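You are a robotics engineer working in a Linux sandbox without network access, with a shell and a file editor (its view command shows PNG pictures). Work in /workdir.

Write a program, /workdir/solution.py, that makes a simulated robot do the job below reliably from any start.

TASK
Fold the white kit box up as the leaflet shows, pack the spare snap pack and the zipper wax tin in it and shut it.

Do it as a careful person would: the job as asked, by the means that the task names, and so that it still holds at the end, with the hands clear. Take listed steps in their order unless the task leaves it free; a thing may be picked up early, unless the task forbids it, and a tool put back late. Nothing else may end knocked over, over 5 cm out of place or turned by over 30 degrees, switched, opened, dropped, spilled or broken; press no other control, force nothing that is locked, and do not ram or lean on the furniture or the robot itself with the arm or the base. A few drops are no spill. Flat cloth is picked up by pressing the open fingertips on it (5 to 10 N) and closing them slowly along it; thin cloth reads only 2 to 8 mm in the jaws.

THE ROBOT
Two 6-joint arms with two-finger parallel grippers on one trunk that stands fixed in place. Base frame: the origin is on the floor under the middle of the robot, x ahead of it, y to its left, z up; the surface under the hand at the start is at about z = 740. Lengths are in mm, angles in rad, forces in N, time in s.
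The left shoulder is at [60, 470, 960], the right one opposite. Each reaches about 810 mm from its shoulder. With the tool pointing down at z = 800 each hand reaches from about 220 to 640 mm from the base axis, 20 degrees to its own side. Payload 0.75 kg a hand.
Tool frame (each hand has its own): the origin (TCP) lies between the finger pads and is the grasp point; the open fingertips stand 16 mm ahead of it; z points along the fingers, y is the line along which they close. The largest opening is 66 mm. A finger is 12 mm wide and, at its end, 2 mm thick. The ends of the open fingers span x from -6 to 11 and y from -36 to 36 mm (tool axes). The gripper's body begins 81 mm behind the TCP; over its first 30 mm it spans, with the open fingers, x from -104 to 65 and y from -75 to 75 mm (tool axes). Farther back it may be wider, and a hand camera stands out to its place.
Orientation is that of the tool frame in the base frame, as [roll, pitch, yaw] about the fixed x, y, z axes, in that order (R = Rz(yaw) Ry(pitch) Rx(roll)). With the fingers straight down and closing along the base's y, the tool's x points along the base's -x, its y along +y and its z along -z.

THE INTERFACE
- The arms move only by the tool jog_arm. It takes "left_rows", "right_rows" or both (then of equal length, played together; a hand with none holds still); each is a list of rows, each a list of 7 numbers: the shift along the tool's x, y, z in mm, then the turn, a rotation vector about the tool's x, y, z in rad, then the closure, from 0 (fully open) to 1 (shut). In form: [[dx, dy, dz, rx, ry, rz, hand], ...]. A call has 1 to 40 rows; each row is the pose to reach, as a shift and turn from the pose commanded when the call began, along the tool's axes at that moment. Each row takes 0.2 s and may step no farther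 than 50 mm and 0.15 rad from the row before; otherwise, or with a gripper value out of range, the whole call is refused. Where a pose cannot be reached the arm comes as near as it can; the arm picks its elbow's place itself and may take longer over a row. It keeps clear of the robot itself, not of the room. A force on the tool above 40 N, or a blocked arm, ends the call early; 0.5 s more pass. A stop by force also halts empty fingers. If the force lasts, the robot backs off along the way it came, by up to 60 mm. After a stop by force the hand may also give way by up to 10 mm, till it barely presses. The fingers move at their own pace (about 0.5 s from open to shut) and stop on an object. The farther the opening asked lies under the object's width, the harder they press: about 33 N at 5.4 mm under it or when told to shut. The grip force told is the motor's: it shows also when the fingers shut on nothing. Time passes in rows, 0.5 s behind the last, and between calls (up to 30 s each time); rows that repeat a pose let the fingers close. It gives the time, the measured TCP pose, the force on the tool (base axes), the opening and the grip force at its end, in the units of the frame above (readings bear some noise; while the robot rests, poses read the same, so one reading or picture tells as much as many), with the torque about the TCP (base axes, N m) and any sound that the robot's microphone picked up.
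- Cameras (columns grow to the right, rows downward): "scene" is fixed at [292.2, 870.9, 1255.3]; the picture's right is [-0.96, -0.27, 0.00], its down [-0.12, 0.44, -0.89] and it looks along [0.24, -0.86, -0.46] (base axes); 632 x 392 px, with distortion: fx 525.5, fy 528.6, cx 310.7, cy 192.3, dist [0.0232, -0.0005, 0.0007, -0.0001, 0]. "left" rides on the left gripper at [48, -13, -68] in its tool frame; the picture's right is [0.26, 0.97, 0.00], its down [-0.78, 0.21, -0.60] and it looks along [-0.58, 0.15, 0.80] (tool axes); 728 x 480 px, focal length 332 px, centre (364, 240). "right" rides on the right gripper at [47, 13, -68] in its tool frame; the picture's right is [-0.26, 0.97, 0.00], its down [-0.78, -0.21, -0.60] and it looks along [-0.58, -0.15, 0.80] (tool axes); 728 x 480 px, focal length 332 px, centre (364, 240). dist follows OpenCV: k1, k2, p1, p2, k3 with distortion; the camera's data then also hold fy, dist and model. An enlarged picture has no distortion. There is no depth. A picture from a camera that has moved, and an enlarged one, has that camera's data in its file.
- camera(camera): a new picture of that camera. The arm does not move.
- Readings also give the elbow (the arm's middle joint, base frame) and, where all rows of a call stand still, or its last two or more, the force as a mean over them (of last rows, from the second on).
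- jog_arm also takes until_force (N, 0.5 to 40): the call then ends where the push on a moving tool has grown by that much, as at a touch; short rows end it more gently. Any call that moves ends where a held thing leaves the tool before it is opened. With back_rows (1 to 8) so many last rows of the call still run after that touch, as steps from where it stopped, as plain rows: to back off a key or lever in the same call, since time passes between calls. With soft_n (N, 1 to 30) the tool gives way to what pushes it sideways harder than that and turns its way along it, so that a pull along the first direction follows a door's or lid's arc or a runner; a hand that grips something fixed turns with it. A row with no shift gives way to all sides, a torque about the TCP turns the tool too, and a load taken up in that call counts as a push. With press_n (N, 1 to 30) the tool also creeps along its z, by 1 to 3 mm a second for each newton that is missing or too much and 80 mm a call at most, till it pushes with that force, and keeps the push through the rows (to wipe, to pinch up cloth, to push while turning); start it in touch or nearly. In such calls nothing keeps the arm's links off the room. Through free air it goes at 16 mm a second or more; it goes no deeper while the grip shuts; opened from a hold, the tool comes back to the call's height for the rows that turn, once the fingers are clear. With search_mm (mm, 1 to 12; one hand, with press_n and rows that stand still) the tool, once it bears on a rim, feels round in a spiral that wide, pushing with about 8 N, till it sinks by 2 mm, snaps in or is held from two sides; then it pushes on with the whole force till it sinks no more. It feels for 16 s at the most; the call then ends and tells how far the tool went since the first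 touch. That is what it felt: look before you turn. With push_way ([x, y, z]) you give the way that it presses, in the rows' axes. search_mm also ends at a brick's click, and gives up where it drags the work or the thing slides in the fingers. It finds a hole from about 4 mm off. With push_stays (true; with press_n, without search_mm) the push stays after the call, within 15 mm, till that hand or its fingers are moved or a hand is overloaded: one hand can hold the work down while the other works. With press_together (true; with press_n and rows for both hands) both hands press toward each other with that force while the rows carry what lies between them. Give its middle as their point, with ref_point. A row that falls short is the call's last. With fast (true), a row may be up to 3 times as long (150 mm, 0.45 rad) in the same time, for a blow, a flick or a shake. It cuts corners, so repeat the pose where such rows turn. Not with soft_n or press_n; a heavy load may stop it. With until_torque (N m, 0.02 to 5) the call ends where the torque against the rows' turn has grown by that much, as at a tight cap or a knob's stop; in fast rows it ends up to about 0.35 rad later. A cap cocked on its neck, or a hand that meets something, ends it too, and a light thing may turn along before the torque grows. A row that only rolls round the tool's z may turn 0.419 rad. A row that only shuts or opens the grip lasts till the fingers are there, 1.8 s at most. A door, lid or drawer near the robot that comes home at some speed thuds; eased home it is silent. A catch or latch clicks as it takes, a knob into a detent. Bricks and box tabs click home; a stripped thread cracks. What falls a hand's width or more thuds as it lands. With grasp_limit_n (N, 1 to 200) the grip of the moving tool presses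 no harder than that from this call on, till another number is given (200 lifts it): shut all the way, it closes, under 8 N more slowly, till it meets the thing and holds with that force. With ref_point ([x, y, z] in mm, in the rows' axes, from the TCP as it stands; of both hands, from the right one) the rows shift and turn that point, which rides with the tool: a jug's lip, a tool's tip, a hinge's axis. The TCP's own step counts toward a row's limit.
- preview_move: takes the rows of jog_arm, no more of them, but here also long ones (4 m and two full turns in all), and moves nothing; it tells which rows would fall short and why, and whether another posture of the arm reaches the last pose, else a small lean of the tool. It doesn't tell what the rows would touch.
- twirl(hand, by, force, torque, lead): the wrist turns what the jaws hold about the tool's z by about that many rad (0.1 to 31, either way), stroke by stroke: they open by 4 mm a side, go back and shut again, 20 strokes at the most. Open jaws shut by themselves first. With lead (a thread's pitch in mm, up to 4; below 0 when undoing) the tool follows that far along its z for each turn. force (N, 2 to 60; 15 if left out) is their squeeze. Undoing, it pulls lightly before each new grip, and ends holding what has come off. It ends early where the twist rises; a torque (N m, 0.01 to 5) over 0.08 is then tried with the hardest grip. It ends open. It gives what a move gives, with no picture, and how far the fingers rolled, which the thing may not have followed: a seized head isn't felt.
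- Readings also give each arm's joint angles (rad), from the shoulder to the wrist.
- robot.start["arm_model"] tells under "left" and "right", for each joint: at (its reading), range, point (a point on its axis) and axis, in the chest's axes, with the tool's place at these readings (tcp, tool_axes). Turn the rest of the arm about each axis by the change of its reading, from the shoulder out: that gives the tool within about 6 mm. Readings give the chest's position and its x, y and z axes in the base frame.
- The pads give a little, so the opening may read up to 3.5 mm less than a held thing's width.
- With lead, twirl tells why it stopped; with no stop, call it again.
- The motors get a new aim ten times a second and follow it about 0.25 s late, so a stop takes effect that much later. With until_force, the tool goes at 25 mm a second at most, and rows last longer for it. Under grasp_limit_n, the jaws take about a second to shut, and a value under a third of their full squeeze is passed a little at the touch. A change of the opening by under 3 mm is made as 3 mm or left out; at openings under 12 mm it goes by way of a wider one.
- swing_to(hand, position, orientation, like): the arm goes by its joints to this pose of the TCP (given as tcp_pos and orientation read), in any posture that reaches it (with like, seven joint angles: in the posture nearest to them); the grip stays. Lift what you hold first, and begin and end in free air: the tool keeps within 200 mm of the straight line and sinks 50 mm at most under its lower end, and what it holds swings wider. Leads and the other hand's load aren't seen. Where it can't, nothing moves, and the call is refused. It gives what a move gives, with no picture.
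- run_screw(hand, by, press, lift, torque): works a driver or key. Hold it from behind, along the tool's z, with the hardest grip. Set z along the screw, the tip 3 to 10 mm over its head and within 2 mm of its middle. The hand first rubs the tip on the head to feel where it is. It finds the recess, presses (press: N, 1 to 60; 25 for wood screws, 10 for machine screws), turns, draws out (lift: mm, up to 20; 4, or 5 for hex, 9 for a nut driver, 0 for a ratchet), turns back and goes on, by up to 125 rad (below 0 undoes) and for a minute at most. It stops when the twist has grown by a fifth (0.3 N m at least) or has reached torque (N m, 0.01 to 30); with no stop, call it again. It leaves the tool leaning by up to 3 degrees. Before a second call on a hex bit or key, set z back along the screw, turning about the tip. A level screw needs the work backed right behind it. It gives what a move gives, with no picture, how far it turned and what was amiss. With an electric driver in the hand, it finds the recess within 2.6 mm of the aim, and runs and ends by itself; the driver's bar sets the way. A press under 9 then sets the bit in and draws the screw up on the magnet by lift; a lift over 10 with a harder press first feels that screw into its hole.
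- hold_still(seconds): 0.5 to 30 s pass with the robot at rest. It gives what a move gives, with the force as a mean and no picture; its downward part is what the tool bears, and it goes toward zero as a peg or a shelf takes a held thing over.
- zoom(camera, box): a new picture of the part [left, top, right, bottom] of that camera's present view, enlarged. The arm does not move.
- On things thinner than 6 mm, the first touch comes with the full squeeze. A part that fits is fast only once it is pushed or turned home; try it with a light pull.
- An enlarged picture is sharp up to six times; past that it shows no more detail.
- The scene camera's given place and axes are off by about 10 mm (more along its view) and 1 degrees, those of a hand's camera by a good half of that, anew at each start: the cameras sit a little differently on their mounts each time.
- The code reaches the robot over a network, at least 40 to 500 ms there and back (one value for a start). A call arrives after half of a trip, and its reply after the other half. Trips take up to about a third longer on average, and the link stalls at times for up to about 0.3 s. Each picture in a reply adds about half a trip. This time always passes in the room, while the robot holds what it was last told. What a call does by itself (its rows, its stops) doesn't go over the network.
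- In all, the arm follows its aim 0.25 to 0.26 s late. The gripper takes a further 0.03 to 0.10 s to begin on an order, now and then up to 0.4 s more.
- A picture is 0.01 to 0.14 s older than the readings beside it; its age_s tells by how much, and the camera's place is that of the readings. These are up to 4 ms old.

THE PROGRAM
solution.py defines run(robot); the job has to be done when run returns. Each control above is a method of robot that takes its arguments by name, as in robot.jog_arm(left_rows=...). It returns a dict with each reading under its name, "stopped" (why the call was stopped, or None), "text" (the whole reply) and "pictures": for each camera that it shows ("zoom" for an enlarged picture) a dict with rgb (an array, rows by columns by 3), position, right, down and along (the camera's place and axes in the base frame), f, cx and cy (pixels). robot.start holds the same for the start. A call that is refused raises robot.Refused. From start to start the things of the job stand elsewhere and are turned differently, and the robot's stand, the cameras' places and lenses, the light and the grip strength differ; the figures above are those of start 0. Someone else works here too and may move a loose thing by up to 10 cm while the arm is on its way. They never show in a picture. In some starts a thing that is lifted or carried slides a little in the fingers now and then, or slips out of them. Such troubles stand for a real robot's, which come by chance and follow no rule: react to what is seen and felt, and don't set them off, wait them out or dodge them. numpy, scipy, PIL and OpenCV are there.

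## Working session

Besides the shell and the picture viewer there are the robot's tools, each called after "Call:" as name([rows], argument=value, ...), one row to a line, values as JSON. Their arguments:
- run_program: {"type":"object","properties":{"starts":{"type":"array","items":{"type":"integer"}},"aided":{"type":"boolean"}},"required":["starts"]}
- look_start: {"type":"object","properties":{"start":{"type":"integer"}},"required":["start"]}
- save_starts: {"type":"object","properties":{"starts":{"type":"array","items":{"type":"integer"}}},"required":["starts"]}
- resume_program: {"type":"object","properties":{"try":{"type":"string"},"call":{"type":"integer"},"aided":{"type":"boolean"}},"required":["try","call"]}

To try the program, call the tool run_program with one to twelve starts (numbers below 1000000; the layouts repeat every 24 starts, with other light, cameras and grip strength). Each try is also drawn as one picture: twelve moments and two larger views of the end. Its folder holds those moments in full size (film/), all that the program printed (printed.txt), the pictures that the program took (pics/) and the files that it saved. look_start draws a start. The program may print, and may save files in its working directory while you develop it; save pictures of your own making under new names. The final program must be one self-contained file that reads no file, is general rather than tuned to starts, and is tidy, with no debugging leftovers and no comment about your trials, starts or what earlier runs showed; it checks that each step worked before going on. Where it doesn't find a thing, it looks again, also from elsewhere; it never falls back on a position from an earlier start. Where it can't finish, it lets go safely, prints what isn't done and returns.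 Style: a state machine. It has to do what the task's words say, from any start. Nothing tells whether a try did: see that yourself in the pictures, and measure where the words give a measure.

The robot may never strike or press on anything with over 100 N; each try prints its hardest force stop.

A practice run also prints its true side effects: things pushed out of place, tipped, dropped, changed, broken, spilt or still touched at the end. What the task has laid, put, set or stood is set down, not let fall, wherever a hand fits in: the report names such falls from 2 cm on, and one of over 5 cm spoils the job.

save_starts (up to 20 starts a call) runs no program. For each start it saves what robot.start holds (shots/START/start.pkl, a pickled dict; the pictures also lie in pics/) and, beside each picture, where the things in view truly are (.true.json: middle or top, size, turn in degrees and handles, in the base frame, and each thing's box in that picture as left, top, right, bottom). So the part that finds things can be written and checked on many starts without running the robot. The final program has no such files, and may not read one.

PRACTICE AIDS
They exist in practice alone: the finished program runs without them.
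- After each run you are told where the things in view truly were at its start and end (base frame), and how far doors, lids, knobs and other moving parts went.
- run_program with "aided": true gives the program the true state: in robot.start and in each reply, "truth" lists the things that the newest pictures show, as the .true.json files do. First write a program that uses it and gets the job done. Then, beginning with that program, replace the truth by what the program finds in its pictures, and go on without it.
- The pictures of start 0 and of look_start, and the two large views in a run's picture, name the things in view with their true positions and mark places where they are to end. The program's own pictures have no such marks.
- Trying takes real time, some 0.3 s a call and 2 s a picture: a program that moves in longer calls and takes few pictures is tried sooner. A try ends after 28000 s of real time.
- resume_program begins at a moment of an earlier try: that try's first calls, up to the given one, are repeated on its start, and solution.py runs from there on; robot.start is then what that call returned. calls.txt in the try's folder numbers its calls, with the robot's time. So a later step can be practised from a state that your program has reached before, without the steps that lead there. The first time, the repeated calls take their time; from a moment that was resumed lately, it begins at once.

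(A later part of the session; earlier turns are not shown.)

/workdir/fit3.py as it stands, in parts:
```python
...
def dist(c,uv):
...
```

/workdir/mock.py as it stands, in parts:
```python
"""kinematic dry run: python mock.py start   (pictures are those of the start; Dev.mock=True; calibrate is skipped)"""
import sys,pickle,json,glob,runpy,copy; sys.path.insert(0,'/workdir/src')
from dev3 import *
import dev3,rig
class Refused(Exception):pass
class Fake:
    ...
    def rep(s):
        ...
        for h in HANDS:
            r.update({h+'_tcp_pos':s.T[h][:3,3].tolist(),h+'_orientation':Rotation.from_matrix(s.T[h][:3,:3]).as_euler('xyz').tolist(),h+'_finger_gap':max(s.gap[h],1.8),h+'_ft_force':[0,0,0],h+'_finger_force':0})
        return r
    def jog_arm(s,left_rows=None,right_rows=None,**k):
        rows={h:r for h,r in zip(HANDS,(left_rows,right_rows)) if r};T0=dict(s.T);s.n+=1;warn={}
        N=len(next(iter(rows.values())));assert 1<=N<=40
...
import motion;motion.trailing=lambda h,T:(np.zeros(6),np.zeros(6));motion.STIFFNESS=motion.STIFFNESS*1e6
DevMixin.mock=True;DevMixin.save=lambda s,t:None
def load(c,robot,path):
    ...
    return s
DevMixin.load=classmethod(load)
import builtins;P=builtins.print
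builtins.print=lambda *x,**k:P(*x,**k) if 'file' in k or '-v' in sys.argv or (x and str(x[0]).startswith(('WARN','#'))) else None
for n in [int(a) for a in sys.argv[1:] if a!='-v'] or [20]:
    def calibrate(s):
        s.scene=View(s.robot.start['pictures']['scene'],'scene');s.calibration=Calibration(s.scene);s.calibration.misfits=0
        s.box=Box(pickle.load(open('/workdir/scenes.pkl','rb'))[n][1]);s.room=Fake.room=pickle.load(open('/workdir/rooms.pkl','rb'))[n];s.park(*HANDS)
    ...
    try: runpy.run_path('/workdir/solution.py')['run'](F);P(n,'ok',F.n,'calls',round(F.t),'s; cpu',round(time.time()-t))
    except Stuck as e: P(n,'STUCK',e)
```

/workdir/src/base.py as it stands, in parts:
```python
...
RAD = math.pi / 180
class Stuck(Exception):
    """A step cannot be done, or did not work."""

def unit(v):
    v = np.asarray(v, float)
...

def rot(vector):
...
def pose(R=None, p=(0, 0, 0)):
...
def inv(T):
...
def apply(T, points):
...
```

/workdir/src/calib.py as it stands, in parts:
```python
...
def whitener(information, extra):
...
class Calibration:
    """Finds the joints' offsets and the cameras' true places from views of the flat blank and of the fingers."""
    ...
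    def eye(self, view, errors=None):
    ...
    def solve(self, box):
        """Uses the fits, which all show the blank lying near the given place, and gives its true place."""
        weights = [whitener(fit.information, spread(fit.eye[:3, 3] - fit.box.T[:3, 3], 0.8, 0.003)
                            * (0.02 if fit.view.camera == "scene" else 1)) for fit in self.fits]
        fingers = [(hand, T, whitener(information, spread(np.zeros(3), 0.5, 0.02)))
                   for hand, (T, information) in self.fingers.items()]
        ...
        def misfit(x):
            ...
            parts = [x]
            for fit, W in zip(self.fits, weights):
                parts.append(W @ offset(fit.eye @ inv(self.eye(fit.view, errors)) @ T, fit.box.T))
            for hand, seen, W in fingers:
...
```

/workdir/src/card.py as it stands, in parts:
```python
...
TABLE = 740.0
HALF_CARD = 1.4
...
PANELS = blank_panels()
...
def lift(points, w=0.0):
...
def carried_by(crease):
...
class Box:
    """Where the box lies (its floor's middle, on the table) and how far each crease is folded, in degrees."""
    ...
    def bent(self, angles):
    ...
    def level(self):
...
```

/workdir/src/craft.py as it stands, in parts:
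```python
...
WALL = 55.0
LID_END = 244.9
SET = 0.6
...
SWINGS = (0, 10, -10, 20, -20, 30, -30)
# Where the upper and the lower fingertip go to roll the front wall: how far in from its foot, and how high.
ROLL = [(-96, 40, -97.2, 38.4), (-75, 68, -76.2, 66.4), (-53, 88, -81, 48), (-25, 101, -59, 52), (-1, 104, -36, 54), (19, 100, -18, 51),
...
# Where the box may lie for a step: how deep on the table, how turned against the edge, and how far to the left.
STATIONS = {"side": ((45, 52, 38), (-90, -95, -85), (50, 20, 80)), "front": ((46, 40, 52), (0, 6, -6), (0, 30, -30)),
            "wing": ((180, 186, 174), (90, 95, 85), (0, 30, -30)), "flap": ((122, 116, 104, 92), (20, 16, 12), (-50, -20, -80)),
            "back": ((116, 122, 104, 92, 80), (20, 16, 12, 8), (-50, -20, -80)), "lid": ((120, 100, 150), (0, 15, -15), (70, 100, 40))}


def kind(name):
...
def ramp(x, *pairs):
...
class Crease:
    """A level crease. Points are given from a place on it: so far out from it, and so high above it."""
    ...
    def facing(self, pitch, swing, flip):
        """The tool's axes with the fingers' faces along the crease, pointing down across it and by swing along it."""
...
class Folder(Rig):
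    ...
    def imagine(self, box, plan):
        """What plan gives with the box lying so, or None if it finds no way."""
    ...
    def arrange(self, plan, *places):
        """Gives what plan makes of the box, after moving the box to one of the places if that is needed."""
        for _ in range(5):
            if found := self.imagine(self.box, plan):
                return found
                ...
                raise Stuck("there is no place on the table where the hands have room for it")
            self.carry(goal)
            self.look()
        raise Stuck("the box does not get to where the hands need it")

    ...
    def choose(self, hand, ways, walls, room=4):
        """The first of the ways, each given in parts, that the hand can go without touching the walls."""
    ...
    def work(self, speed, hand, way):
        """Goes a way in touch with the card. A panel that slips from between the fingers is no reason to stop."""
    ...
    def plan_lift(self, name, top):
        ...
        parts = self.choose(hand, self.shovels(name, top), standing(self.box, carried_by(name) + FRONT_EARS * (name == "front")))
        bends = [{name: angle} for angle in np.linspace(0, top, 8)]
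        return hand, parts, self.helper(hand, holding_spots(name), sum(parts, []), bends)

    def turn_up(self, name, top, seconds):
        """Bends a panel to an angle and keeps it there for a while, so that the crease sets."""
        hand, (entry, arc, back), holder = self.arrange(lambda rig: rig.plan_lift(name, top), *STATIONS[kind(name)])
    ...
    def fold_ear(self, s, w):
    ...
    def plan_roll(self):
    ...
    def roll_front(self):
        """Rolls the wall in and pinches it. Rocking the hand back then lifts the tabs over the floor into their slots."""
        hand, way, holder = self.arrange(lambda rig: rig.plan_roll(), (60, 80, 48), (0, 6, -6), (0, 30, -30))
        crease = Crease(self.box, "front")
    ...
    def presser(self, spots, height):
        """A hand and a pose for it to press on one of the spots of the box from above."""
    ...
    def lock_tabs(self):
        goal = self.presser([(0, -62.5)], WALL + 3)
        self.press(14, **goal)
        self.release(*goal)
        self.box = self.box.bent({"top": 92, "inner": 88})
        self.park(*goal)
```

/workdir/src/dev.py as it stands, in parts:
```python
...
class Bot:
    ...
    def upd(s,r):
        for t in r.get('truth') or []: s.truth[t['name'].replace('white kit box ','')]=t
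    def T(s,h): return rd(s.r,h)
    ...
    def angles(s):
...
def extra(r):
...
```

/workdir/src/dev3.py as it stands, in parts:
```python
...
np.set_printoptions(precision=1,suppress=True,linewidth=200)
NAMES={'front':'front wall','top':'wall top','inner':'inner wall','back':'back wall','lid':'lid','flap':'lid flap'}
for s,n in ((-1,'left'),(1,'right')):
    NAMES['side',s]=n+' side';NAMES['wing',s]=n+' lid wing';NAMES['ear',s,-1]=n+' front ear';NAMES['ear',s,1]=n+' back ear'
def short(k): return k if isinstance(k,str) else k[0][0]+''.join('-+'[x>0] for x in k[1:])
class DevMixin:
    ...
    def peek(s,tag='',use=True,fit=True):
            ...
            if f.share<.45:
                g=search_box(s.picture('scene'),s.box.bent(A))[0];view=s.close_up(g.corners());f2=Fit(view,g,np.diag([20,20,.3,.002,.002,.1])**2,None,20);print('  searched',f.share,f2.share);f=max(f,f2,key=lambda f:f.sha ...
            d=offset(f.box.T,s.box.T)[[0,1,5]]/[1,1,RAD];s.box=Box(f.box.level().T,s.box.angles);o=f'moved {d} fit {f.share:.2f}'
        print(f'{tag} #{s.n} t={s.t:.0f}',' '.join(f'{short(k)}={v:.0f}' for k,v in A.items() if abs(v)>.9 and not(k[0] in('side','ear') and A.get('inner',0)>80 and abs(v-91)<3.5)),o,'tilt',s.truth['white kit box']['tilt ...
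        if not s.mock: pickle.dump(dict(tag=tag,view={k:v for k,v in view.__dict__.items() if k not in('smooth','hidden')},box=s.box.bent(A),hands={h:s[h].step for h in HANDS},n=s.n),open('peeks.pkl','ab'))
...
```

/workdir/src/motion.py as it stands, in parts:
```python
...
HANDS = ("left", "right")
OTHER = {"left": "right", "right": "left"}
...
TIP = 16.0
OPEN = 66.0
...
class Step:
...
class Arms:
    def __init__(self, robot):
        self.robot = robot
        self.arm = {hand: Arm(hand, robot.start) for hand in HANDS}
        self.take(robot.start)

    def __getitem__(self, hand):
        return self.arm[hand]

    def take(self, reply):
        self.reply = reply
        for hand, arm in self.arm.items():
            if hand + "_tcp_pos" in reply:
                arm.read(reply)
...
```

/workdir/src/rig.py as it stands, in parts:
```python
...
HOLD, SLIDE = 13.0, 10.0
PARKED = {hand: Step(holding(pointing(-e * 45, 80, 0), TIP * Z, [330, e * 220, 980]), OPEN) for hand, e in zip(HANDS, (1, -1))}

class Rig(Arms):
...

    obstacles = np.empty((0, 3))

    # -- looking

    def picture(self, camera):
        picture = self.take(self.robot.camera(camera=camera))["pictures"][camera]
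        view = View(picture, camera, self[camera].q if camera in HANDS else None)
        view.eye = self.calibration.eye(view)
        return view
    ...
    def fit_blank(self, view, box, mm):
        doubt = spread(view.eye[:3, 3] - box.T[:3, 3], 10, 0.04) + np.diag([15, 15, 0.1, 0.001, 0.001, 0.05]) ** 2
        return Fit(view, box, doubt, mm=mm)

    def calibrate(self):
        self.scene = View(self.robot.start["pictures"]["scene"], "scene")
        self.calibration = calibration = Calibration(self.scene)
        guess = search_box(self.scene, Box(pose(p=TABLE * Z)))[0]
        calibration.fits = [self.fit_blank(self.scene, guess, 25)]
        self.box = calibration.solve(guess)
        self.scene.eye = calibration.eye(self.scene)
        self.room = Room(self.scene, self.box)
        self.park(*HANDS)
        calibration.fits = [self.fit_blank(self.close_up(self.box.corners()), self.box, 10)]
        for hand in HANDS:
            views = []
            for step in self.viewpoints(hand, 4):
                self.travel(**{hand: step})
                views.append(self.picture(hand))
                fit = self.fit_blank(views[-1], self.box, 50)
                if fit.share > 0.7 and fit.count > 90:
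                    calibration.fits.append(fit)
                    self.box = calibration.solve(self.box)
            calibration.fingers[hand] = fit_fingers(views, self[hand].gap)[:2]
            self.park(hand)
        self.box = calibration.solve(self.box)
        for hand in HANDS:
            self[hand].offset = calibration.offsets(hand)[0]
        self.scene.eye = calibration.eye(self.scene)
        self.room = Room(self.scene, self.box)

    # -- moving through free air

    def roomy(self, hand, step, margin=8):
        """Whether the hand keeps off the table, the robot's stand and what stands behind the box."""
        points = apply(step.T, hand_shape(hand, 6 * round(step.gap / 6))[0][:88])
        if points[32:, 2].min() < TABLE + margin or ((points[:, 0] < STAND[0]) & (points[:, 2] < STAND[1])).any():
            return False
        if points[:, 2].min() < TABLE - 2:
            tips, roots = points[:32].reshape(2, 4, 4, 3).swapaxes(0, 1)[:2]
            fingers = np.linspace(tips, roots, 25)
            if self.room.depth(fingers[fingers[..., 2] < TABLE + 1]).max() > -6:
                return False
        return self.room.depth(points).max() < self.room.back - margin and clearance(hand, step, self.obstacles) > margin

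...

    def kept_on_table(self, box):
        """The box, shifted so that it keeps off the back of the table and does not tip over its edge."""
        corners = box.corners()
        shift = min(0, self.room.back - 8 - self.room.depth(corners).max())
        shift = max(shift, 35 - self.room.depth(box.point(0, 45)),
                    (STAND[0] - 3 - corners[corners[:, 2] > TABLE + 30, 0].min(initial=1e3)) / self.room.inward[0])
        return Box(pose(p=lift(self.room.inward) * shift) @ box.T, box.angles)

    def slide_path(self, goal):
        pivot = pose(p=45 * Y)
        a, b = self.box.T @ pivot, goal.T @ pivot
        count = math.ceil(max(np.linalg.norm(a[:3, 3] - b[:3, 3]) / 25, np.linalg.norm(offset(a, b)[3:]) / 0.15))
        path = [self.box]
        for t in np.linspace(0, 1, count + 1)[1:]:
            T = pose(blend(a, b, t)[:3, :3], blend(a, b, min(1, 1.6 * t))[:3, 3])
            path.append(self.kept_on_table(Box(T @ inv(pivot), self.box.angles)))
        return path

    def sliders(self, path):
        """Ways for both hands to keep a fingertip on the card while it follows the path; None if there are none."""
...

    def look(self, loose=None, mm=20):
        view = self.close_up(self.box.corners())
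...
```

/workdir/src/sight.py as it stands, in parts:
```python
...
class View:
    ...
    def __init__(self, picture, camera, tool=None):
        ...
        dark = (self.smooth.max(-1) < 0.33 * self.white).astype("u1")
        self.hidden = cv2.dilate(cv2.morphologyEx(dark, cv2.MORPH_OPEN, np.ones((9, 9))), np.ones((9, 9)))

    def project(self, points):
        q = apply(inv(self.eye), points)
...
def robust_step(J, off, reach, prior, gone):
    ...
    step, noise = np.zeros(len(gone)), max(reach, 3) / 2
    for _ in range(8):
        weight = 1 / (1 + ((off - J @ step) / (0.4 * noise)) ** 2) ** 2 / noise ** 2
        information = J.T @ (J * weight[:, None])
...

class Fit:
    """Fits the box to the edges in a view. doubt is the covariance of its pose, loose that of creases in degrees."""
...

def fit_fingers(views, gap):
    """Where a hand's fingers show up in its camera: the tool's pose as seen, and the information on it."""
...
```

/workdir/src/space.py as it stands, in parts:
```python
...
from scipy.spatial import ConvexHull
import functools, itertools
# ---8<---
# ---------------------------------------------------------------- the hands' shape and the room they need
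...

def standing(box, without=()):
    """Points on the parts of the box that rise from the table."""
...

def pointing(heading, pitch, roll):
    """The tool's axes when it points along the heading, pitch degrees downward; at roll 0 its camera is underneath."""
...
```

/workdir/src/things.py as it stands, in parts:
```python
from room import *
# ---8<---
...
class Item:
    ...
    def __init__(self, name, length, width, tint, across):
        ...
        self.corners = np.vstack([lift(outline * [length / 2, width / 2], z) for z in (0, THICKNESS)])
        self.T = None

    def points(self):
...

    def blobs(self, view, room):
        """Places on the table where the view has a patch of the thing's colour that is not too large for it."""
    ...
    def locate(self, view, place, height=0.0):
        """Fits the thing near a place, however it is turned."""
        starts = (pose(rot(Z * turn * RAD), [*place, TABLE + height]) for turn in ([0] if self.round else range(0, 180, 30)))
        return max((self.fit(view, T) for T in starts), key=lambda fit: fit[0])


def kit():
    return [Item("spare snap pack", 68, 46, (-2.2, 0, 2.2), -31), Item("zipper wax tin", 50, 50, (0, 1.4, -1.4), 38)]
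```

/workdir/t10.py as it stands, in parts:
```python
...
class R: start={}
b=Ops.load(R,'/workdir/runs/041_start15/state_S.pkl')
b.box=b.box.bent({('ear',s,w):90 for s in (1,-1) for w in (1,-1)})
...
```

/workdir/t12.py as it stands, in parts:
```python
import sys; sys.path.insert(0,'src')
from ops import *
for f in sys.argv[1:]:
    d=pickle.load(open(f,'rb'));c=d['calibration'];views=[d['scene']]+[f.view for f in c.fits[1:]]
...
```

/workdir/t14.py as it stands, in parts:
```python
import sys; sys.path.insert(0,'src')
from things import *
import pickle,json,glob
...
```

```bash
cd /workdir; python - <<'E'
s=open('src/sight.py').read()
old=s[s.index("class Fit:"):s.index("def fit_fingers")]
new='''def edges_in(view, box, mm):
    """The box's outline in a view, matched to the edges within mm of it. Offsets count in thirds of that reach."""
    frames, owner, points, along, outward = outline_of(box, view.eye[:3, 3])
    reach = max(3, mm * view.focus[0] / np.linalg.norm(box.T[:3, 3] - view.eye[:3, 3]))
    seen, found, off, worth = find_edges(view, view.shade, points, along, outward, reach)
    return frames, owner[seen], points[seen], found[seen], off[seen] * 3 / reach, worth[seen] * 3 / reach


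class Fit:
    """Fits the box to the edges in some views.

    doubt is the covariance of its pose, loose that of creases in degrees, and shake that of a camera's aim in rad.
    """

    def __init__(self, views, box, doubt, loose=None, mm=25, shake=1e-5):
        loose, views = loose or {}, [copy.copy(view) for view in views]
        aims = 6 + len(loose)
        prior = np.diag(np.r_[np.zeros(6), [(d * RAD) ** -2 for d in loose.values()], [shake ** -2] * 3 * len(views)])
        prior[:6, :6] = np.linalg.inv(doubt)
        moved = [[k for k, name in enumerate(PANELS) if name in carried_by(crease)] for crease in loose]
        gone = np.zeros(len(prior))
        for mm in [mm * 0.72 ** k for k in range(12) if mm * 0.72 ** k > 2] + [2, 2]:
            rows, offsets, matched = [], [], []
            for k, view in enumerate(views):
                frames, owner, points, found, off, worth = edges_in(view, box, mm)
                J = np.zeros((len(points), len(prior)))
                J[:, :6] = np.hstack([worth, np.cross(points - box.T[:3, 3], worth)])
                for column, (crease, panels) in enumerate(zip(loose, moved), 6):
                    T, (_, point, axis, _) = frames[crease], PANELS[crease]
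                    swing = np.cross(T[:3, :2] @ axis, points - apply(T, lift(point)))
                    J[:, column] = (worth * swing).sum(1) * np.isin(owner, panels)
                J[:, aims + 3 * k:aims + 3 * k + 3] = np.cross(worth, points - view.eye[:3, 3])
                rows.append(J[found])
                offsets.append(off[found])
                matched.append(found & (np.abs(off) < 1.5))
            step, self.information = robust_step(np.vstack(rows), np.concatenate(offsets), 3, prior, gone)
            gone += step
            box = Box(nudged(box.T, step), box.angles | {c: box.angles[c] + d / RAD for c, d in zip(loose, step[6:])})
            for view, turn in zip(views, step[aims:].reshape(-1, 3)):
                view.eye = nudged(view.eye, np.r_[np.zeros(3), turn])
        self.views, self.box = views, box
        self.count, self.share = np.concatenate(matched).sum(), np.concatenate(matched + [[0]]).mean()


'''
s=s.replace(old,new)
s=s.replace('''np.ones((9, 9))), np.ones((9, 9)))
''','''np.ones((9, 9))), np.ones((9, 9)))
        self.shade = np.where(self.hidden, np.nan, self.smooth[..., 2] / self.white)
''')
open('src/sight.py','w').write(s)

s=open('src/calib.py').read()
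s=s.replace('''        weights = [whitener(fit.information, spread(fit.eye[:3, 3] - fit.box.T[:3, 3], 0.8, 0.003)
                            * (0.02 if fit.view.camera == "scene" else 1)) for fit in self.fits]
''','''        views = [fit.views[0] for fit in self.fits]
        weights = [whitener(fit.information, spread(view.eye[:3, 3] - fit.box.T[:3, 3], 0.8, 0.003)
                            * (0.02 if view.camera == "scene" else 1)) for fit, view in zip(self.fits, views)]
''')
s=s.replace('''            for fit, W in zip(self.fits, weights):
                parts.append(W @ offset(fit.eye @ inv(self.eye(fit.view, errors)) @ T, fit.box.T))''','''            for fit, view, W in zip(self.fits, views, weights):
                parts.append(W @ offset(view.eye @ inv(self.eye(view, errors)) @ T, fit.box.T))''')
open('src/calib.py','w').write(s)

s=open('src/things.py').read()
s=s.replace('''        starts = (pose(rot(Z * turn * RAD), [*place, TABLE + height]) for turn in ([0] if self.round else range(0, 180, 30)))
        return max((self.fit(view, T) for T in starts), key=lambda fit: fit[0])
''','''        away, best = unit(place - view.eye[:2, 3]), (0.0, None)
        for farther, turn in itertools.product((0, 16), [0] if self.round else range(0, 180, 30)):
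            T = pose(rot(Z * turn * RAD), [*(place + farther * away), TABLE + height])
            best = max(best, self.fit(view, T), key=lambda fit: fit[0])
            if best[0] > 0.9:
                break
        return best
''')
open('src/things.py','w').write(s)

s=open('src/rig.py').read()
s=s.replace("from room import *","from things import *")
s=s.replace("pointing(-e * 45, 80, 0), TIP * Z, [330, e * 220, 980])","pointing(-e * 65, 74, 0), TIP * Z, [330, e * 220, 980])")
s=s.replace('''    obstacles = np.empty((0, 3))

''','''    def __init__(self, robot):
        super().__init__(robot)
        self.scene = View(robot.start["pictures"]["scene"], "scene")
        self.calibration = Calibration(self.scene)
        self.box, self.room = Box(pose(p=TABLE * Z)), None
        self.items = kit()

    @property
    def obstacles(self):
        return np.vstack([np.empty((0, 3))] + [item.points() for item in self.items if item.T is not None])

''')
s=s.replace("return Fit(view, box, doubt, mm=mm)","return Fit([view], box, doubt, mm=mm)")
old=s[s.index("    def calibrate(self):"):s.index("    # -- moving through free air")]
new='''    def calibrate(self):
        """Finds the flat blank and the table, and with the blank as a target the errors of the arms and the cameras."""
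        scene = self.picture("scene")
        calibration = self.calibration
        guess = search_box(scene, Box(pose(p=TABLE * Z)))[0]
        calibration.fits = [self.fit_blank(scene, guess, 25)]
        self.box = calibration.solve(guess)
        scene.eye = calibration.eye(scene)
        self.room = Room([scene], self.box)
        self.park(*HANDS)
        first = self.fit_blank(self.close_up(self.box.corners()), self.box, 10)
        if first.share < 0.6:
            raise Stuck("the flat box is not to be seen")
        calibration.fits = [first]
        for hand in HANDS:
            views = []
            for step in self.viewpoints(hand, 4):
                self.travel(**{hand: step})
                views.append(self.picture(hand))
                fit = self.fit_blank(views[-1], self.box, 50)
                if fit.share > 0.7 and fit.count > 90:
                    calibration.fits.append(fit)
                    self.box = calibration.solve(self.box)
            calibration.fingers[hand] = fit_fingers(views, self[hand].gap)[:2]
            self.park(hand)
        again = self.close_up(self.box.corners())
        again.eye = first.views[0].eye @ inv(first.views[0].told) @ again.told
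        if Fit([again], first.box, np.eye(6) * 1e-8, mm=2).share < 0.7 * first.share:
            raise Stuck("the box was moved while the cameras were being set up")
        self.box = calibration.solve(self.box)
        for hand in HANDS:
            self[hand].offset = calibration.offsets(hand)[0]
        views = [self.picture(camera) for camera in ("scene", *HANDS)] + [copy.copy(fit.views[0]) for fit in calibration.fits[1:]]
        for view in views:
            view.eye = calibration.eye(view)
        self.room = Room(views, self.box)

    def spot_items(self, views):
        """Looks for the things to pack, first where they were last seen. Those that are not found have no pose."""
        for item in self.items:
            fits = [item.fit(view, item.T, 6) for view in views if item.T is not None]
            if max((share for share, _ in fits), default=0) < 0.75:
                fits += [item.locate(view, place) for view in views for place in item.blobs(view, self.room)]
            share, T = max(fits, default=(0, None), key=lambda fit: fit[0])
            item.T = T if share > 0.5 else None

    def views(self):
        return [self.close_up(np.vstack([self.box.corners(), self.box.point(0, 0, 110)]))] + [self.picture(hand) for hand in HANDS]

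    def look(self, *creases):
        """Finds where the box lies, how far the given creases are bent, and where the things to pack are."""
        views = self.views()
        self.box = track(views, self.box, creases)
        self.spot_items([self.picture("scene")] + views[1:])

'''
s=s.replace(old,new)
old=s[s.index("    def kept_on_table"):s.index("    def slide_path")]
new='''    def kept_on_table(self, box):
        """The box, shifted so that it keeps off the back of the table and the things on it, and does not tip over its edge."""
        corners, inward = box.corners(), lift(self.room.inward)
        shift = min(0, self.room.back - 6 - self.room.depth(corners).max())
        shift = max(shift, 35 - self.room.depth(box.point(0, 45)),
                    (STAND[0] - 3 - corners[corners[:, 2] > TABLE + 30, 0].min(initial=1e3)) / inward[0])
        box = Box(pose(p=inward * shift) @ box.T, box.angles)
        low = card_points(box)
        low = low[low[:, 2] < TABLE + THICKNESS + 4]
        for item in self.items:
            if item.T is not None and not item.packed:
                away = np.cross(Z, inward) * np.sign(np.cross(Z, inward) @ (box.T[:3, 3] - item.T[:3, 3]))
                ahead, aside = (low - item.T[:3, 3]) @ away, (low - item.T[:3, 3]) @ inward
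                near = np.abs(aside) < 55
                shift = away * (np.sqrt(55 ** 2 - aside[near] ** 2) - ahead[near]).max(initial=0)
                box, low = Box(pose(p=shift) @ box.T, box.angles), low + shift
        return box

'''
s=s.replace(old,new)
s=s[:s.index("    def look(self, loose=None")].rstrip()+'\n'
open('src/rig.py','w').write(s)

s=open('src/space.py').read()
old=s[s.index("def standing("):s.index("def pointing")]
new='''def card_points(box, without=()):
    return np.vstack([apply(T, PANEL_POINTS[name]) for name, T in box.frames().items() if name not in without])


def standing(box, without=()):
    """Points on the parts of the box that rise from the table."""
    points = card_points(box, without)
    return points[points[:, 2] > TABLE + 8]


'''
s=s.replace(old,new)
open('src/space.py','w').write(s)

s=open('src/things.py').read()
s=s.replace("        self.T = None\n","        self.T, self.packed = None, False\n")
s=s.replace('''    def blobs(self''','''    def grasps(self):
        """Poses of the tool in the thing's frame, each with the turns that the thing may then have in the box."""
        for lean, turn in itertools.product((0, 10, -10, 20, -20, 30, -30), range(0, 360, 30 if self.round else 180)):
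            yield holding(pointing(turn, 90 + lean, 0), [2.5, 0, TIP], Z * (4 + abs(lean) / 10)), (-turn, 180 - turn)

    def blobs(self''')
open('src/things.py','w').write(s)

s=open('src/craft.py').read()
s=s.replace('''        for _ in range(5):
            if found''','''        for _ in range(8):
            if found''')
s=s.replace('''            self.carry(goal)
            self.look()
''','''            if max(self.box.angles["side", s] for s in (-1, 1)) > 60:
                self.carry(goal)
            else:
                self.slide(goal)
            self.look()
''')
s=s.replace('''        bends = [{name: angle} for angle in np.linspace(0, top, 8)]
        return''','''        bends = [{name: angle} for angle in np.linspace(0, top, 8)]
        swept = np.vstack([standing(self.box.bent(angles)) for angles in bends])
        if ((swept[:, 0] < STAND[0] - 9) & (swept[:, 2] > TABLE + 30) & (swept[:, 2] < STAND[1])).any():
            raise Stuck("the card would meet the robot's stand")
        return''')
s=s.replace('''STATIONS = {"side": ((45, 52, 38), (-90, -95, -85), (50, 20, 80)), "front": ((46, 40, 52), (0, 6, -6), (0, 30, -30)),
            "wing": ((180, 186, 174), (90, 95, 85), (0, 30, -30)), "flap": ((122, 116, 104, 92), (20, 16, 12), (-50, -20, -80)),
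            "back": ((116, 122, 104, 92, 80), (20, 16, 12, 8), (-50, -20, -80)), "lid": ((120, 100, 150), (0, 15, -15), (70, 100, 40))}
''','''STATIONS = {"side": ((44, 50, 55, 38), (-90, -95, -85), (50, 20, 80)),
            "front": ((46, 40, 52), (0, 6, -6), (20, 50, -10, 80, 110)),
            "roll": ((60, 80, 48), (0, 6, -6), (0, 30, -30, 60, 90)),
            "wing": ((180, 186, 174), (90, 95, 85), (0, 30, -30, 60)),
            "flap": ((122, 116, 104, 92), (20, 16, 12), (-50, -20, -80, 10)),
            "back": ((116, 122, 104, 92, 80), (20, 16, 12, 8), (-50, -20, -80, 10)),
            "lid": ((120, 100, 150), (10, 20, 0, -15), (0, -40, 40, 80))}
''')
s=s.replace('''rig.plan_roll(), (60, 80, 48), (0, 6, -6), (0, 30, -30))''','''rig.plan_roll(), *STATIONS["roll"])''')
s=s.replace('''        goal = self.presser([(0, -62.5)], WALL + 3)
        self.press(14, **goal)
        self.release(*goal)
        self.box = self.box.bent({"top": 92, "inner": 88})
        self.park(*goal)
''','''        """Presses on the rolled wall, so that its tabs click into the floor."""
        goal = self.presser([(0, -62.5)], WALL + 3)
        self.press(14, **goal)
        self.release(*goal)
        self.box = self.box.bent({"top": 93, "inner": 87})
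        self.park(*goal)
''')
open('src/craft.py','w').write(s)

s=open('src/motion.py').read()
s=s.replace('''        self.arm = {hand: Arm(hand, robot.start) for hand in HANDS}
''','''        self.arm = {hand: Arm(hand, robot.start) for hand in HANDS}
        self.clicks = 0
''')
s=s.replace('''        self.reply = reply
        for hand''','''        self.reply = reply
        self.clicks += sum(line.count("click") for line in reply.get("text", "").splitlines() if line.startswith("heard"))
        for hand''')
open('src/motion.py','w').write(s)
E
grep -n "heard" runs/051_start15/printed.txt | head -3
cat > src/pack.py <<'E'
from craft import *
# ---8<---
# ---------------------------------------------------------------- packing and shutting

SQUEEZE = 14.0
FLAP = 45.8
TUCK_SLOPE = 150


class Packer(Folder):
    """Puts the things into the box and shuts it."""

    # -- packing

    def lies_inside(self, item):
        """Whether the thing lies on the box's floor, clear of where the wings and the flap come down."""
        if item.T is None:
            return False
        corners = apply(inv(self.box.T) @ item.T, item.corners)
        return np.abs(corners[:, 0]).max() < 75 and np.abs(corners[:, 1] - 5).max() < 56

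    def places_for(self, item):
        """Where across the box the thing may be put, beside what lies there already."""
        taken = [apply(inv(self.box.T) @ other.T, other.corners)[:, 0] for other in self.items
                 if other is not item and other.packed]
        half = item.corners[:, 0].max()
        for side in (1, -1):
            inner = max((side * corners).max() for corners in taken) if taken else -np.inf
            if inner + 2 * half + 5 < 72:
                yield side * (np.clip((inner + 72) / 2, abs(item.across), 70 - half) if taken else abs(item.across))

    def plan_transfer(self, item):
        """A hand, and its poses for taking the thing and for setting it down."""
        trial = copy.copy(self)
        trial.items = [other for other in self.items if other is not item]
        trial.room = copy.copy(self.room)
        trial.room.back = max(self.room.back, self.room.depth(item.points()).max() + 25)
        walls, options = standing(self.box), []

        def fits(hand, step, room):
            return trial.allowed(hand, [step, step.shifted(80 * Z)]) and clearance(hand, step, walls) > room
        for hand, (grasp, turns) in itertools.product(HANDS, item.grasps()):
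            pick = next((step for gap in (OPEN, item.width + 10) if fits(hand, step := Step(item.T @ grasp, gap), 3)), None)
            for turn, across in itertools.product(turns, self.places_for(item)) if pick else ():
                put = Step(self.box.T @ pose(rot(Z * turn * RAD), [across, 3, 2 * HALF_CARD]) @ grasp, item.width + 9)
                if fits(hand, put, 1):
                    spare = min(0.3, *(self[hand].spare(step.T) for step in (pick, put)))
                    wrist = abs(joints(hand, pick.T)[5] - joints(hand, put.T)[5])
                    options.append((spare - 2 * (1 + grasp[2, 2]) - 0.03 * wrist, hand, pick, put))
        if not options:
            raise Stuck(f"no hand can take the {item.name} to the box")
        return max(options, key=lambda option: option[0])[1:]

    def aim_at(self, hand, item):
        """Looks at the thing from the hand above it; tells whether it lies where it was thought to."""
        view = self.picture(hand)
        share, T = item.fit(view, item.T, 10)
        if share < 0.5:
            self.spot_items([view, self.picture("scene")])
            return False
        moved, item.T = offset(T, item.T), T
        return np.linalg.norm(moved[:2]) < 8 and abs(moved[5]) < 0.15

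    def transfer(self, item):
        """Takes the thing and sets it down in the box, carrying it as low as the walls allow."""
        for _ in range(4):
            hand, pick, _ = self.plan_transfer(item)
            self.approach(**{hand: pick.shifted(70 * Z)})
            before = item.T
            if self.aim_at(hand, item):
                break
            if item.T is None:
                raise Stuck(f"the {item.name} is no longer there")
        else:
            raise Stuck(f"the {item.name} does not stay in one place")
        pick = Step(item.T @ inv(before) @ pick.T, pick.gap)
        put = _
        self.place(60, **{hand: [pick.shifted(30 * Z), pick]})
        self.grip(hand, 0, grasp_limit_n=SQUEEZE)
        self.probe(hand, pick)
        self.carry_item(hand, item, [Step(pick.shifted(70 * Z).T, 0.0)], 80)
        self.carry_item(hand, item, self.route(hand, self[hand].step, Step(put.shifted(68 * Z).T, 0.0), 1, TABLE + 72), 150)
        self.carry_item(hand, item, [Step(put.shifted(8 * Z).T, 0.0)], 60)
        self.move(20, **{hand: [Step(put.T, 0.0, -1.5 * Z)]})
        self.probe(hand, put)
        item.T = put.T @ inv(pick.T) @ item.T
        self.grip(hand, put.gap, grasp_limit_n=200)
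        self.move(60, True, **{hand: [self[hand].step.shifted(70 * Z)]})
        self.park(hand)

    def carry_item(self, hand, item, way, speed):
        if abs(self[hand].gap - item.width + 1.5) > 5 or not self.place(speed, 2.5, **{hand: way}):
            raise Stuck(f"the {item.name} is not in the fingers")

    def plan_fetch(self, item):
        """A way for a fingertip to draw a far thing over the table to where a hand can take it."""
        others = np.vstack([card_points(self.box)] + [other.points() for other in self.items if other is not item and other.T is not None])
        trial = copy.copy(self)
        trial.items = [other for other in self.items if other is not item]
        trial.room = copy.copy(self.room)
        trial.room.back = max(self.room.back, self.room.depth(item.points()).max() + 15)
        top = apply(item.T, THICKNESS * Z)
        hand = min(HANDS, key=lambda hand: np.linalg.norm(top - SHOULDER[hand]))
        heading = heading_of(top - SHOULDER[hand])
        for far, turn, pitch in itertools.product((70, 110, 150), (0, 25, -25, 50, -50, 90, -90), (75, 65, 55, 45)):
            shift = rot(Z * (heading + turn) * RAD) @ X * -far
            way = [fingertip(pointing(heading, pitch, 180), top + shift * t) for t in np.linspace(0, 1, 5)]
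            there = copy.copy(item)
            there.T = pose(p=shift) @ item.T
            gaps = np.linalg.norm((others[:, None] - [top + shift * t for t in (0.5, 1)])[..., :2], axis=-1)
            if gaps.min() > 50 and self.room.depth(top + shift) > 60 and trial.allowed(hand, way + [way[0].shifted(60 * Z)]):
                if trial.imagine(self.box, lambda rig: rig.plan_transfer(there)):
                    return hand, way
        raise Stuck(f"the {item.name} is out of reach")

    def fetch(self, item):
        hand, way = self.plan_fetch(item)
        self.approach(**{hand: way[0].shifted(60 * Z)})
        if self.aim_at(hand, item):
            hand, way = self.plan_fetch(item)
            self.place(60, **{hand: [way[0].shifted(10 * Z)]})
            self.move(30, **{hand: [way[0], Step(way[0].T, 0.0, -6 * Z)]})
            self.move(50, **{hand: [Step(step.T, 0.0, -6 * Z) for step in way[1:]]})
            self.release(hand)
        self.park(hand)

    # -- shutting

    def closed_to(self, slope, flap=None):
        """The box with its lid turned so far over from flat, the back wall having gone first."""
        back = min(90, slope - ramp(slope, (40, 0), (100, 10)))
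        return self.box.bent({"back": back, "lid": slope - back, "flap": flap or self.box.angles["flap"]})

    def closer(self, slope, swing, flip):
        """The shut fingers on the outside of the lid. They begin at its end and slide toward its crease."""
        point = apply(self.closed_to(slope).frames()["lid"], [0, LID_END - ramp(slope, (60, 12), (125, 63)), -HALF_CARD])
        R = Crease(self.box, "back").facing(ramp(slope, (90, 32), (150, 50)), swing, flip)
        return Step(holding(R, [2.5, 0, TIP], point), 0.0)

    def tucks(self, top):
        """Ways for the shut fingers, their near face upright, to push the edge of the flap in under the raised lid."""
        for swing, roll in itertools.product((0, 15, -15, 30, -30), (0, 180)):
            R = pointing(self.box.yaw + 90, 66, 0) @ rot(X * swing * RAD) @ rot(Z * roll * RAD)
            corner = max(block((-3, 8), [0], [TIP]), key=lambda p: (R @ p)[2])
            edges = [apply(self.closed_to(TUCK_SLOPE, flap).frames()["flap"], [0, LID_END + FLAP, -HALF_CARD])
                     for flap in np.linspace(min(self.box.angles["flap"], 70) - 8, top, 8)]
            arc = [Step(holding(R, corner, edge - 9 * Z), 0.0) for edge in edges]
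            yield [[arc[0].shifted(-25 * self.box.T[:3, 1])], arc]

    def plan_shut(self, top=107):
        """The hand for the lid and how it is turned, and the other hand's way for the flap."""
        hand = Crease(self.box, "back").hand()
        for turned in itertools.product(SWINGS, (90, -90)):
            way = [self.closer(slope, *turned) for slope in np.linspace(25, 180, 12)]
            if self.allowed(hand, way + [self.above(hand, way[0]), self.above(hand, way[-1])]):
                taken = Sweep(hand, [self.closer(slope, *turned) for slope in (TUCK_SLOPE, 166)])
                ways = (parts for parts in self.tucks(top) if taken.leaves(parts[-1][-1]) > 4)
                if tuck := self.imagine(self.box, lambda rig: rig.choose(OTHER[hand], ways, standing(self.box), -2)):
                    return hand, turned, tuck
        raise Stuck("the hands have no room to shut the box")

    def turn_lid(self, slope, speed):
        """Takes the finger on the lid along with it to a slope."""
        hand, turned = self.on_lid
        now = self.box.angles["back"] + self.box.angles["lid"]
        self.work(speed, hand, [self.closer(s, *turned) for s in np.linspace(now, slope, math.ceil(abs(slope - now) / 10) + 1)[1:]])
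        self.box = self.closed_to(slope)
        self.probe(hand, self.closer(slope, *turned))

    def lower_lid(self):
        """Pushes the back wall upright and the lid over until its flap hangs just above the front wall."""
        hand, turned, _ = self.arrange(lambda rig: rig.plan_shut(), *STATIONS["lid"])
        first = self.closer(self.box.angles["back"] + self.box.angles["lid"] - 15, *turned)
        self.on_lid = hand, turned
        self.approach(**{hand: first.shifted(30 * self.box.T[:3, 1])})
        self.work(50, hand, [first])
        self.turn_lid(TUCK_SLOPE, 50)

    def tuck_flap(self, top):
        """Bends the flap in with the free hand and lowers the lid until the flap has passed the front wall."""
        hand = OTHER[self.on_lid[0]]
        start, arc = self.plan_shut(top)[2]
        self.place(60, **{hand: start})
        self.work(25, hand, arc)
        self.probe(hand, arc[-1])
        self.turn_lid(166, 20)
        self.move(40, True, **{hand: [arc[-1].shifted(10 * Z - 45 * self.box.T[:3, 1])]})
        self.box = self.box.bent({"flap": 95})

    def press_lid(self):
        hand, turned = self.on_lid
        self.turn_lid(180, 20)
        self.move(20, **{hand: [Step(self.closer(180, *turned).T, 0.0, -3 * Z)]})
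        self.probe(hand)
        self.wait(6)
        self.box = self.box.bent({"flap": 88})
        self.release(hand)
        self.park(OTHER[hand])
        self.park(hand)
E
python - <<'E'
s=open('/workdir/src/pack.py').read()
s=s.replace("hand, pick, _ = self.plan_transfer(item)","hand, pick, put = self.plan_transfer(item)").replace("        put = _\n","")
open('/workdir/src/pack.py','w').write(s)
E
cat > src/job.py <<'E'
from pack import *
from collections import Counter
# ---8<---
# ---------------------------------------------------------------- the job

# For each kind of panel: how far it is turned, for how many seconds, how far at most, where it should come to rest, and where at least.
BENDS = {"side": (157, 6, 168, 87.5, 83), "front": (92, 3, 92, 45, 28), "wing": (168, 5, 176, 97, 92),
         "flap": (120, 2, 135, 61, 48), "back": (97, 4, 100, 40, 28)}
ATTEMPTS = 5


class Job(Packer):
    """The state machine. Each state does one thing, looks at the result, and names the state to go on with."""

    def __init__(self, robot):
        super().__init__(robot)
        self.tops = {name: bend[0] for name, bend in BENDS.items()}
        self.attempts = Counter()
        self.on_lid = None

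    def attempt(self, what):
        self.attempts[what] += 1
        if self.attempts[what] > ATTEMPTS:
            raise GiveUp(f"{what} did not work")

    def bend(self, *names):
        """Folds the first of the panels that does not stand high enough yet; tells whether there was one."""
        _, seconds, most, rest, least = BENDS[kind(names[0])]
        for name in names:
            if self.box.angles[name] < least:
                self.attempt(f"folding {name}")
                self.turn_up(name, self.tops[kind(name)], seconds)
                self.look(name)
                if self.box.angles[name] > 0.7 * rest:
                    self.tops[kind(name)] = min(most, self.tops[kind(name)] + (rest - self.box.angles[name]) / SET)
                return True
        return False

    def survey(self):
        self.attempt("finding the box")
        self.calibrate()
        self.look()
        return "sides"

    def sides(self):
        return "sides" if self.bend(("side", -1), ("side", 1)) else "ears"

    def ears(self):
        for s, w in itertools.product((-1, 1), (1, -1)):
            if self.box.angles["ear", s, w] < 65:
                self.attempt(f"folding {'ear', s, w}")
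                self.fold_ear(s, w)
                self.look(("ear", s, w))
                return "ears"
        return "front"

    def front(self):
        return "front" if self.bend("front") else "roll"

    def roll(self):
        self.attempt("rolling the front wall")
        self.roll_front()
        self.look("front", "top", "inner")
        return "lock" if self.box.angles["top"] + self.box.angles["inner"] > 160 else "roll"

    def lock(self):
        self.attempt("locking the tabs")
        self.lock_tabs()
        self.look("front", "top", "inner")
        if self.clicks >= 2:
            return "wings"
        return "lock" if self.attempts["locking the tabs"] % 2 else "roll"

    def wings(self):
        return "wings" if self.bend(("wing", -1), ("wing", 1)) else "flap"

    def flap(self):
        return "flap" if self.bend("flap") else "back"

    def back(self):
        return "back" if self.bend("back") else "pack"

    def pack(self):
        for item in self.items:
            item.packed = self.lies_inside(item)
        if not any(item.packed for item in self.items):
            self.arrange(lambda rig: rig.plan_shut(), *STATIONS["lid"])
        for item in self.items:
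            if not item.packed:
                self.attempt(f"packing the {item.name}")
                if item.T is None:
                    raise Stuck(f"the {item.name} is not to be seen")
                elif self.imagine(self.box, lambda rig: rig.plan_transfer(item)):
                    self.transfer(item)
                else:
                    self.fetch(item)
                self.look()
                return "pack"
        return "lower"

    def lower(self):
        self.attempt("lowering the lid")
        self.lower_lid()
        start, _ = self.plan_shut()[2]
        self.approach(**{OTHER[self.on_lid[0]]: start[0].shifted(-20 * self.box.T[:3, 1])})
        return "tuck"

    def tuck(self):
        self.attempt("tucking the flap in")
        self.look("lid", "flap")
        self.tuck_flap(104 + 3 * self.attempts["tucking the flap in"])
        self.look("lid", "flap")
        if self.box.angles["flap"] > 82:
            return "shut"
        self.turn_lid(TUCK_SLOPE, 20)
        return "tuck"

    def shut(self):
        self.press_lid()
        self.wait(3)
        self.look("back", "lid")
        return "done" if self.box.angles["back"] + self.box.angles["lid"] > 172 else "lower"

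    def recover(self):
        """Lets go of whatever is held, takes the hands away, and looks at everything anew."""
        for hand in HANDS:
            self.grip(hand, min(OPEN, self[hand].gap + 20), grasp_limit_n=200)
        self.rise(*HANDS)
        if self.room:
            self.park(*HANDS)

    def run(self, state="survey"):
        while state != "done":
            try:
                state = getattr(self, state)()
            except Stuck as trouble:
                print(f"In state {state}: {trouble}.")
                self.attempt(f"getting on in state {state}")
                self.recover()
                if state != "survey":
                    self.look()
                state = "lower" if state in ("tuck", "shut") else state
E
python - <<'E'
s=open('/workdir/src/base.py').read()
s=s.replace('''def unit(v):''','''class GiveUp(Exception):
    """A step has failed too often."""


def unit(v):''',1)
open('/workdir/src/base.py','w').write(s)
E
cat > src/ops.py <<'E'
from job import *
from dev import extra
import pickle,time,os
np.set_printoptions(precision=1,suppress=True,linewidth=200)
NAMES={'front':'front wall','top':'wall top','inner':'inner wall','back':'back wall','lid':'lid','flap':'lid flap'}
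for s,n in ((-1,'left'),(1,'right')):
    NAMES['side',s]=n+' side';NAMES['wing',s]=n+' lid wing';NAMES['ear',s,-1]=n+' front ear';NAMES['ear',s,1]=n+' back ear'
def short(k): return k if isinstance(k,str) else k[0][0]+''.join('-+'[x>0] for x in k[1:])
def packv(v):
    d={k:x for k,x in v.__dict__.items() if k not in('smooth','hidden','shade','rgb')};d['png']=cv2.imencode('.png',v.rgb)[1];return d
def unpackv(d):
    v=View(dict(rgb=cv2.imdecode(d['png'],1),f=d['focus'][0],fy=d['focus'][1],cx=d['centre'][0],cy=d['centre'][1],position=d['told'][:3,3],right=d['told'][:3,0],down=d['told'][:3,1],along=d['told'][:3,2]),d['camera'],d['tool']);v.eye=d['eye'];return v
def fmt(A): return ' '.join(f'{short(k)}={v:.0f}' for k,v in A.items() if abs(v)>.9 and not(k[0] in('side','ear') and A.get('inner',0)>80 and abs(v-91)<3.5))
class Ops(Job):
    truth=None;t=0;n=0;mock=False;cheat=True;stop=None
    def take(s,r):
        super().take(r)
        if s.truth is None: s.truth={};s.n=-1
        s.t=r.get('time_s',s.t);s.n+=1
        for t in r.get('truth') or []:
            k=t['name'].replace('white kit box ','');o=s.truth.get(k)
            if o and 'centre' in t and k in('white kit box','spare snap pack','zipper wax tin') and (math.dist(o['centre'],t['centre'])>25 or t['tilt']>6 and t['tilt']>o['tilt']+3): print('  ~',s.n,k,o['centre'],'->',t['centre'],'tilt',t['tilt']) if k!='white kit box' or not s.__dict__.get('moving') else 0
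            s.truth[k]=t
        e=[l for l in extra(r) if l.strip()] if 'text' in r else []
        if e and 'time_s' in r and len(r.get('pictures') or [])<2: print('  !',s.n,[l[:160] for l in e])
        return r
    def true_angles(s): return {k:float(s.truth[n]['now']) for k,n in NAMES.items() if n in s.truth}
    def true_error(s):
        t=s.truth.get('white kit box')
        return f"tilt {t['tilt']} true-est {np.r_[np.array(t['centre'][:2])-s.box.T[:2,3],(t['yaw']-s.box.yaw+90)%180-90]}" if t else ''
    def views(s):
        s.last=super().views();return s.last
    def look(s,*creases):
        if s.mock:
            for it in s.items:
                t=s.truth[it.name]
                if it.T is None: it.T=pose(rot(Z*t['yaw']*RAD),[*t['centre'][:2],TABLE])
            return
        before=s.box
        if s.cheat:
            views=s.views();A=s.true_angles();D=np.diag([20,20,.3,.002,.002,.1])**2
            f=Fit(views,s.box.bent(A),D,None,20,.003)
            if f.share<.45:
                g=search_box(s.picture('scene'),s.box.bent(A))[0];f2=Fit(views,g,D,None,20,.003);print('  searched',f.share,f2.share);f=max(f,f2,key=lambda f:f.share)
            s.box=f.box.level();s.spot_items([s.picture('scene')]+views[1:]);o=f'fit {f.share:.2f}'
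        else:
            super().look(*creases);A=s.true_angles();o='est: '+fmt({k:v for k,v in s.box.angles.items() if k in creases or abs(v-A.get(k,v))>5})
        its=[None if it.T is None else (np.array(s.truth[it.name]['centre'][:2])-it.T[:2,3]).round() if it.name in s.truth else it.T[:2,3].round() for it in s.items]
        print(f'look #{s.n} t={s.t:.0f}',fmt(A),o,'moved',offset(s.box.T,before.T)[[0,1,5]]/[1,1,RAD],s.true_error(),'items',*its)
        pickle.dump(dict(views=[packv(v) for v in s.last],creases=creases,before=before,box=s.box,true=A,truth=s.truth.get('white kit box'),hands={h:s[h].step for h in HANDS},items=[it.T for it in s.items],n=s.n),open('looks.pkl','ab'))
    def probe(s,hand,step=None):
        if s.mock or not s.cheat: print('    probe gap',s[hand].gap,'F',s[hand].force,'err',None if step is None else s[hand].tip-tip_of(step.T));return
        F=s[hand].force;s.picture('scene');print('    probe',fmt(s.true_angles()),s.true_error(),'gap',s[hand].gap,'F',F,'err',None if step is None else s[hand].tip-tip_of(step.T))
    def aim_at(s,hand,item):
        if s.mock: return True
        T=item.T;r=super().aim_at(hand,item);print('    aim',r,None if item.T is None else offset(item.T,T)[[0,1,5]]/[1,1,RAD]);return r
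    def attempt(s,what):
        print('#--',what,s.attempts[what]+1,'call',s.n);super().attempt(what)
    def press(b,force=HOLD,**steps):
        if len(steps)==1:
            for h,st in steps.items(): print('  holder',h,apply(inv(b.box.T),tip_of(st.T))[:2].round(),'pitch',round(math.asin(-st.T[2,2])/RAD))
        super().press(force,**steps)
    def carry(b,goal):
        print('#carry',goal.T[:2,3],round(goal.yaw));b.moving=1;super().carry(goal)
    def slide(b,goal):
        print('#slide',goal.T[:2,3],round(goal.yaw));b.moving=1;super().slide(goal)
    def arrange(b,*a):
        r=super().arrange(*a);b.moving=0;return r
    def fetch(s,item):
        print('#fetch',item.name)
        if s.mock: w=s.plan_fetch(item)[1]
        super().fetch(item)
        if s.mock: item.T=pose(p=tip_of(w[-1].T)-tip_of(w[0].T))@item.T
    def lock_tabs(s):
        super().lock_tabs();s.clicks+=2*s.mock
    def calibrate(s):
        super().calibrate();print('misfits',s.calibration.misfits,'room',round(heading_of(s.room.inward),1),round(s.room.edge),round(s.room.back))
    def save(s,tag):
        if s.mock: return
        d={k:v for k,v in s.__dict__.items() if k not in('robot','reply','last')};c=d['calibration']=copy.copy(s.calibration);c.fits=[]
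        v=d['scene']=copy.copy(s.scene);v.rgb=v.smooth=v.hidden=v.shade=None
        pickle.dump(d,open(f'state_{s.n}.pkl','wb'));print('#== state',tag,'call',s.n)
    @classmethod
    def load(c,robot,path):
        s=c.__new__(c);s.__dict__.update(pickle.load(open(path,'rb')));s.robot=robot;s.reply=robot.start;return s
def _saving(name):
    def state(s):
        if name==s.stop: return 'done'
        s.save(name);return getattr(Job,name)(s)
    setattr(Ops,name,state)
for _n in 'sides ears front roll lock wings flap back pack lower tuck shut'.split(): _saving(_n)
E
python - <<'E'
s=open('/workdir/mock.py').read()
s=s.replace("from dev3 import *\nimport dev3,rig","from ops import *\nimport rig")
s=s.replace("DevMixin.mock=True;DevMixin.save=lambda s,t:None","Ops.mock=True").replace("DevMixin.load","Ops.load")
s=s.replace("s.scene=View(s.robot.start['pictures']['scene'],'scene');s.calibration=Calibration(s.scene);s.calibration.misfits=0","s.calibration.misfits=0")
s=s.replace("except Stuck as e:","except (Stuck,GiveUp) as e:").replace("startswith(('WARN','#'))","startswith(('WARN','In state','#c','#s','#f'))")
s=s.replace("for n in [int","import functools\nfor n in [int")
open('/workdir/mock.py','w').write(s)
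E
cat > solution.py <<'E'
import sys; sys.path.insert(0,'/workdir/src')
from ops import *
def run(robot):
    b=Ops(robot);b.run()
E
time python mock.py 15
```

```text
12:  ! 256 ['heard: click, click']
#slide [305.  50.] -90
#carry [307.1  20. ] 0
#carry [321.1   0. ] -6
#carry [441.1   0. ] 90
#carry [383.3 -50. ] 20
In state pack: the spare snap pack is not in the fingers.
In state pack: the spare snap pack is not in the fingers.
In state pack: the spare snap pack is not in the fingers.
In state pack: the spare snap pack is not in the fingers.
In state pack: the spare snap pack is not in the fingers.
15 STUCK packing the spare snap pack did not work
real	0m48.494s
user	1m26.267s
sys	0m0.270s
```

```bash
cd /workdir; python - <<'E'
s=open('/workdir/mock.py').read()
s=s.replace("import sys,pickle","import os;os.environ['OMP_NUM_THREADS']=os.environ['OPENBLAS_NUM_THREADS']='1'\nimport sys,pickle")
s=s.replace("h+'_finger_gap':max(s.gap[h],1.8)","h+'_finger_gap':max(s.gap[h],47 if getattr(s,'limit',200)<100 else 1.8)")
s=s.replace("T0=dict(s.T);s.n+=1;","T0=dict(s.T);s.limit=k.get('grasp_limit_n',getattr(s,'limit',200));s.n+=1;")
s=s.replace("builtins.print=lambda *x,**k:P(*x,**k) if","builtins.print=lambda *x,**k:P(*x,**{'end':'\\n' if '-v' in sys.argv else ' ',**k}) if")
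open('/workdir/mock.py','w').write(s)
s=open('/workdir/src/craft.py').read()
s=s.replace("(20, 50, -10, 80, 110))","(0, 30, -30, 60, 90, 120))")
open('/workdir/src/craft.py','w').write(s)
E
cat > mockall.sh <<'E'
#!/bin/bash
# mockall.sh starts...
cd /workdir; printf '%s\n' "$@" | xargs -P2 -I{} sh -c 'python mock.py {} > /tmp/mock_{}.txt 2>&1'; for n in "$@"; do sed 's/#//g; s/\. */ /g' /tmp/mock_$n.txt | cut -c1-${W:-700}; done
E
chmod +x mockall.sh; time ./mockall.sh 15 0 1 3 4 7 8 10 13 18 21 22
```

```text
Still running in the background as job /tmp/bash_jobs.1000/e19d0ba5c5cd (pid 7049).
```

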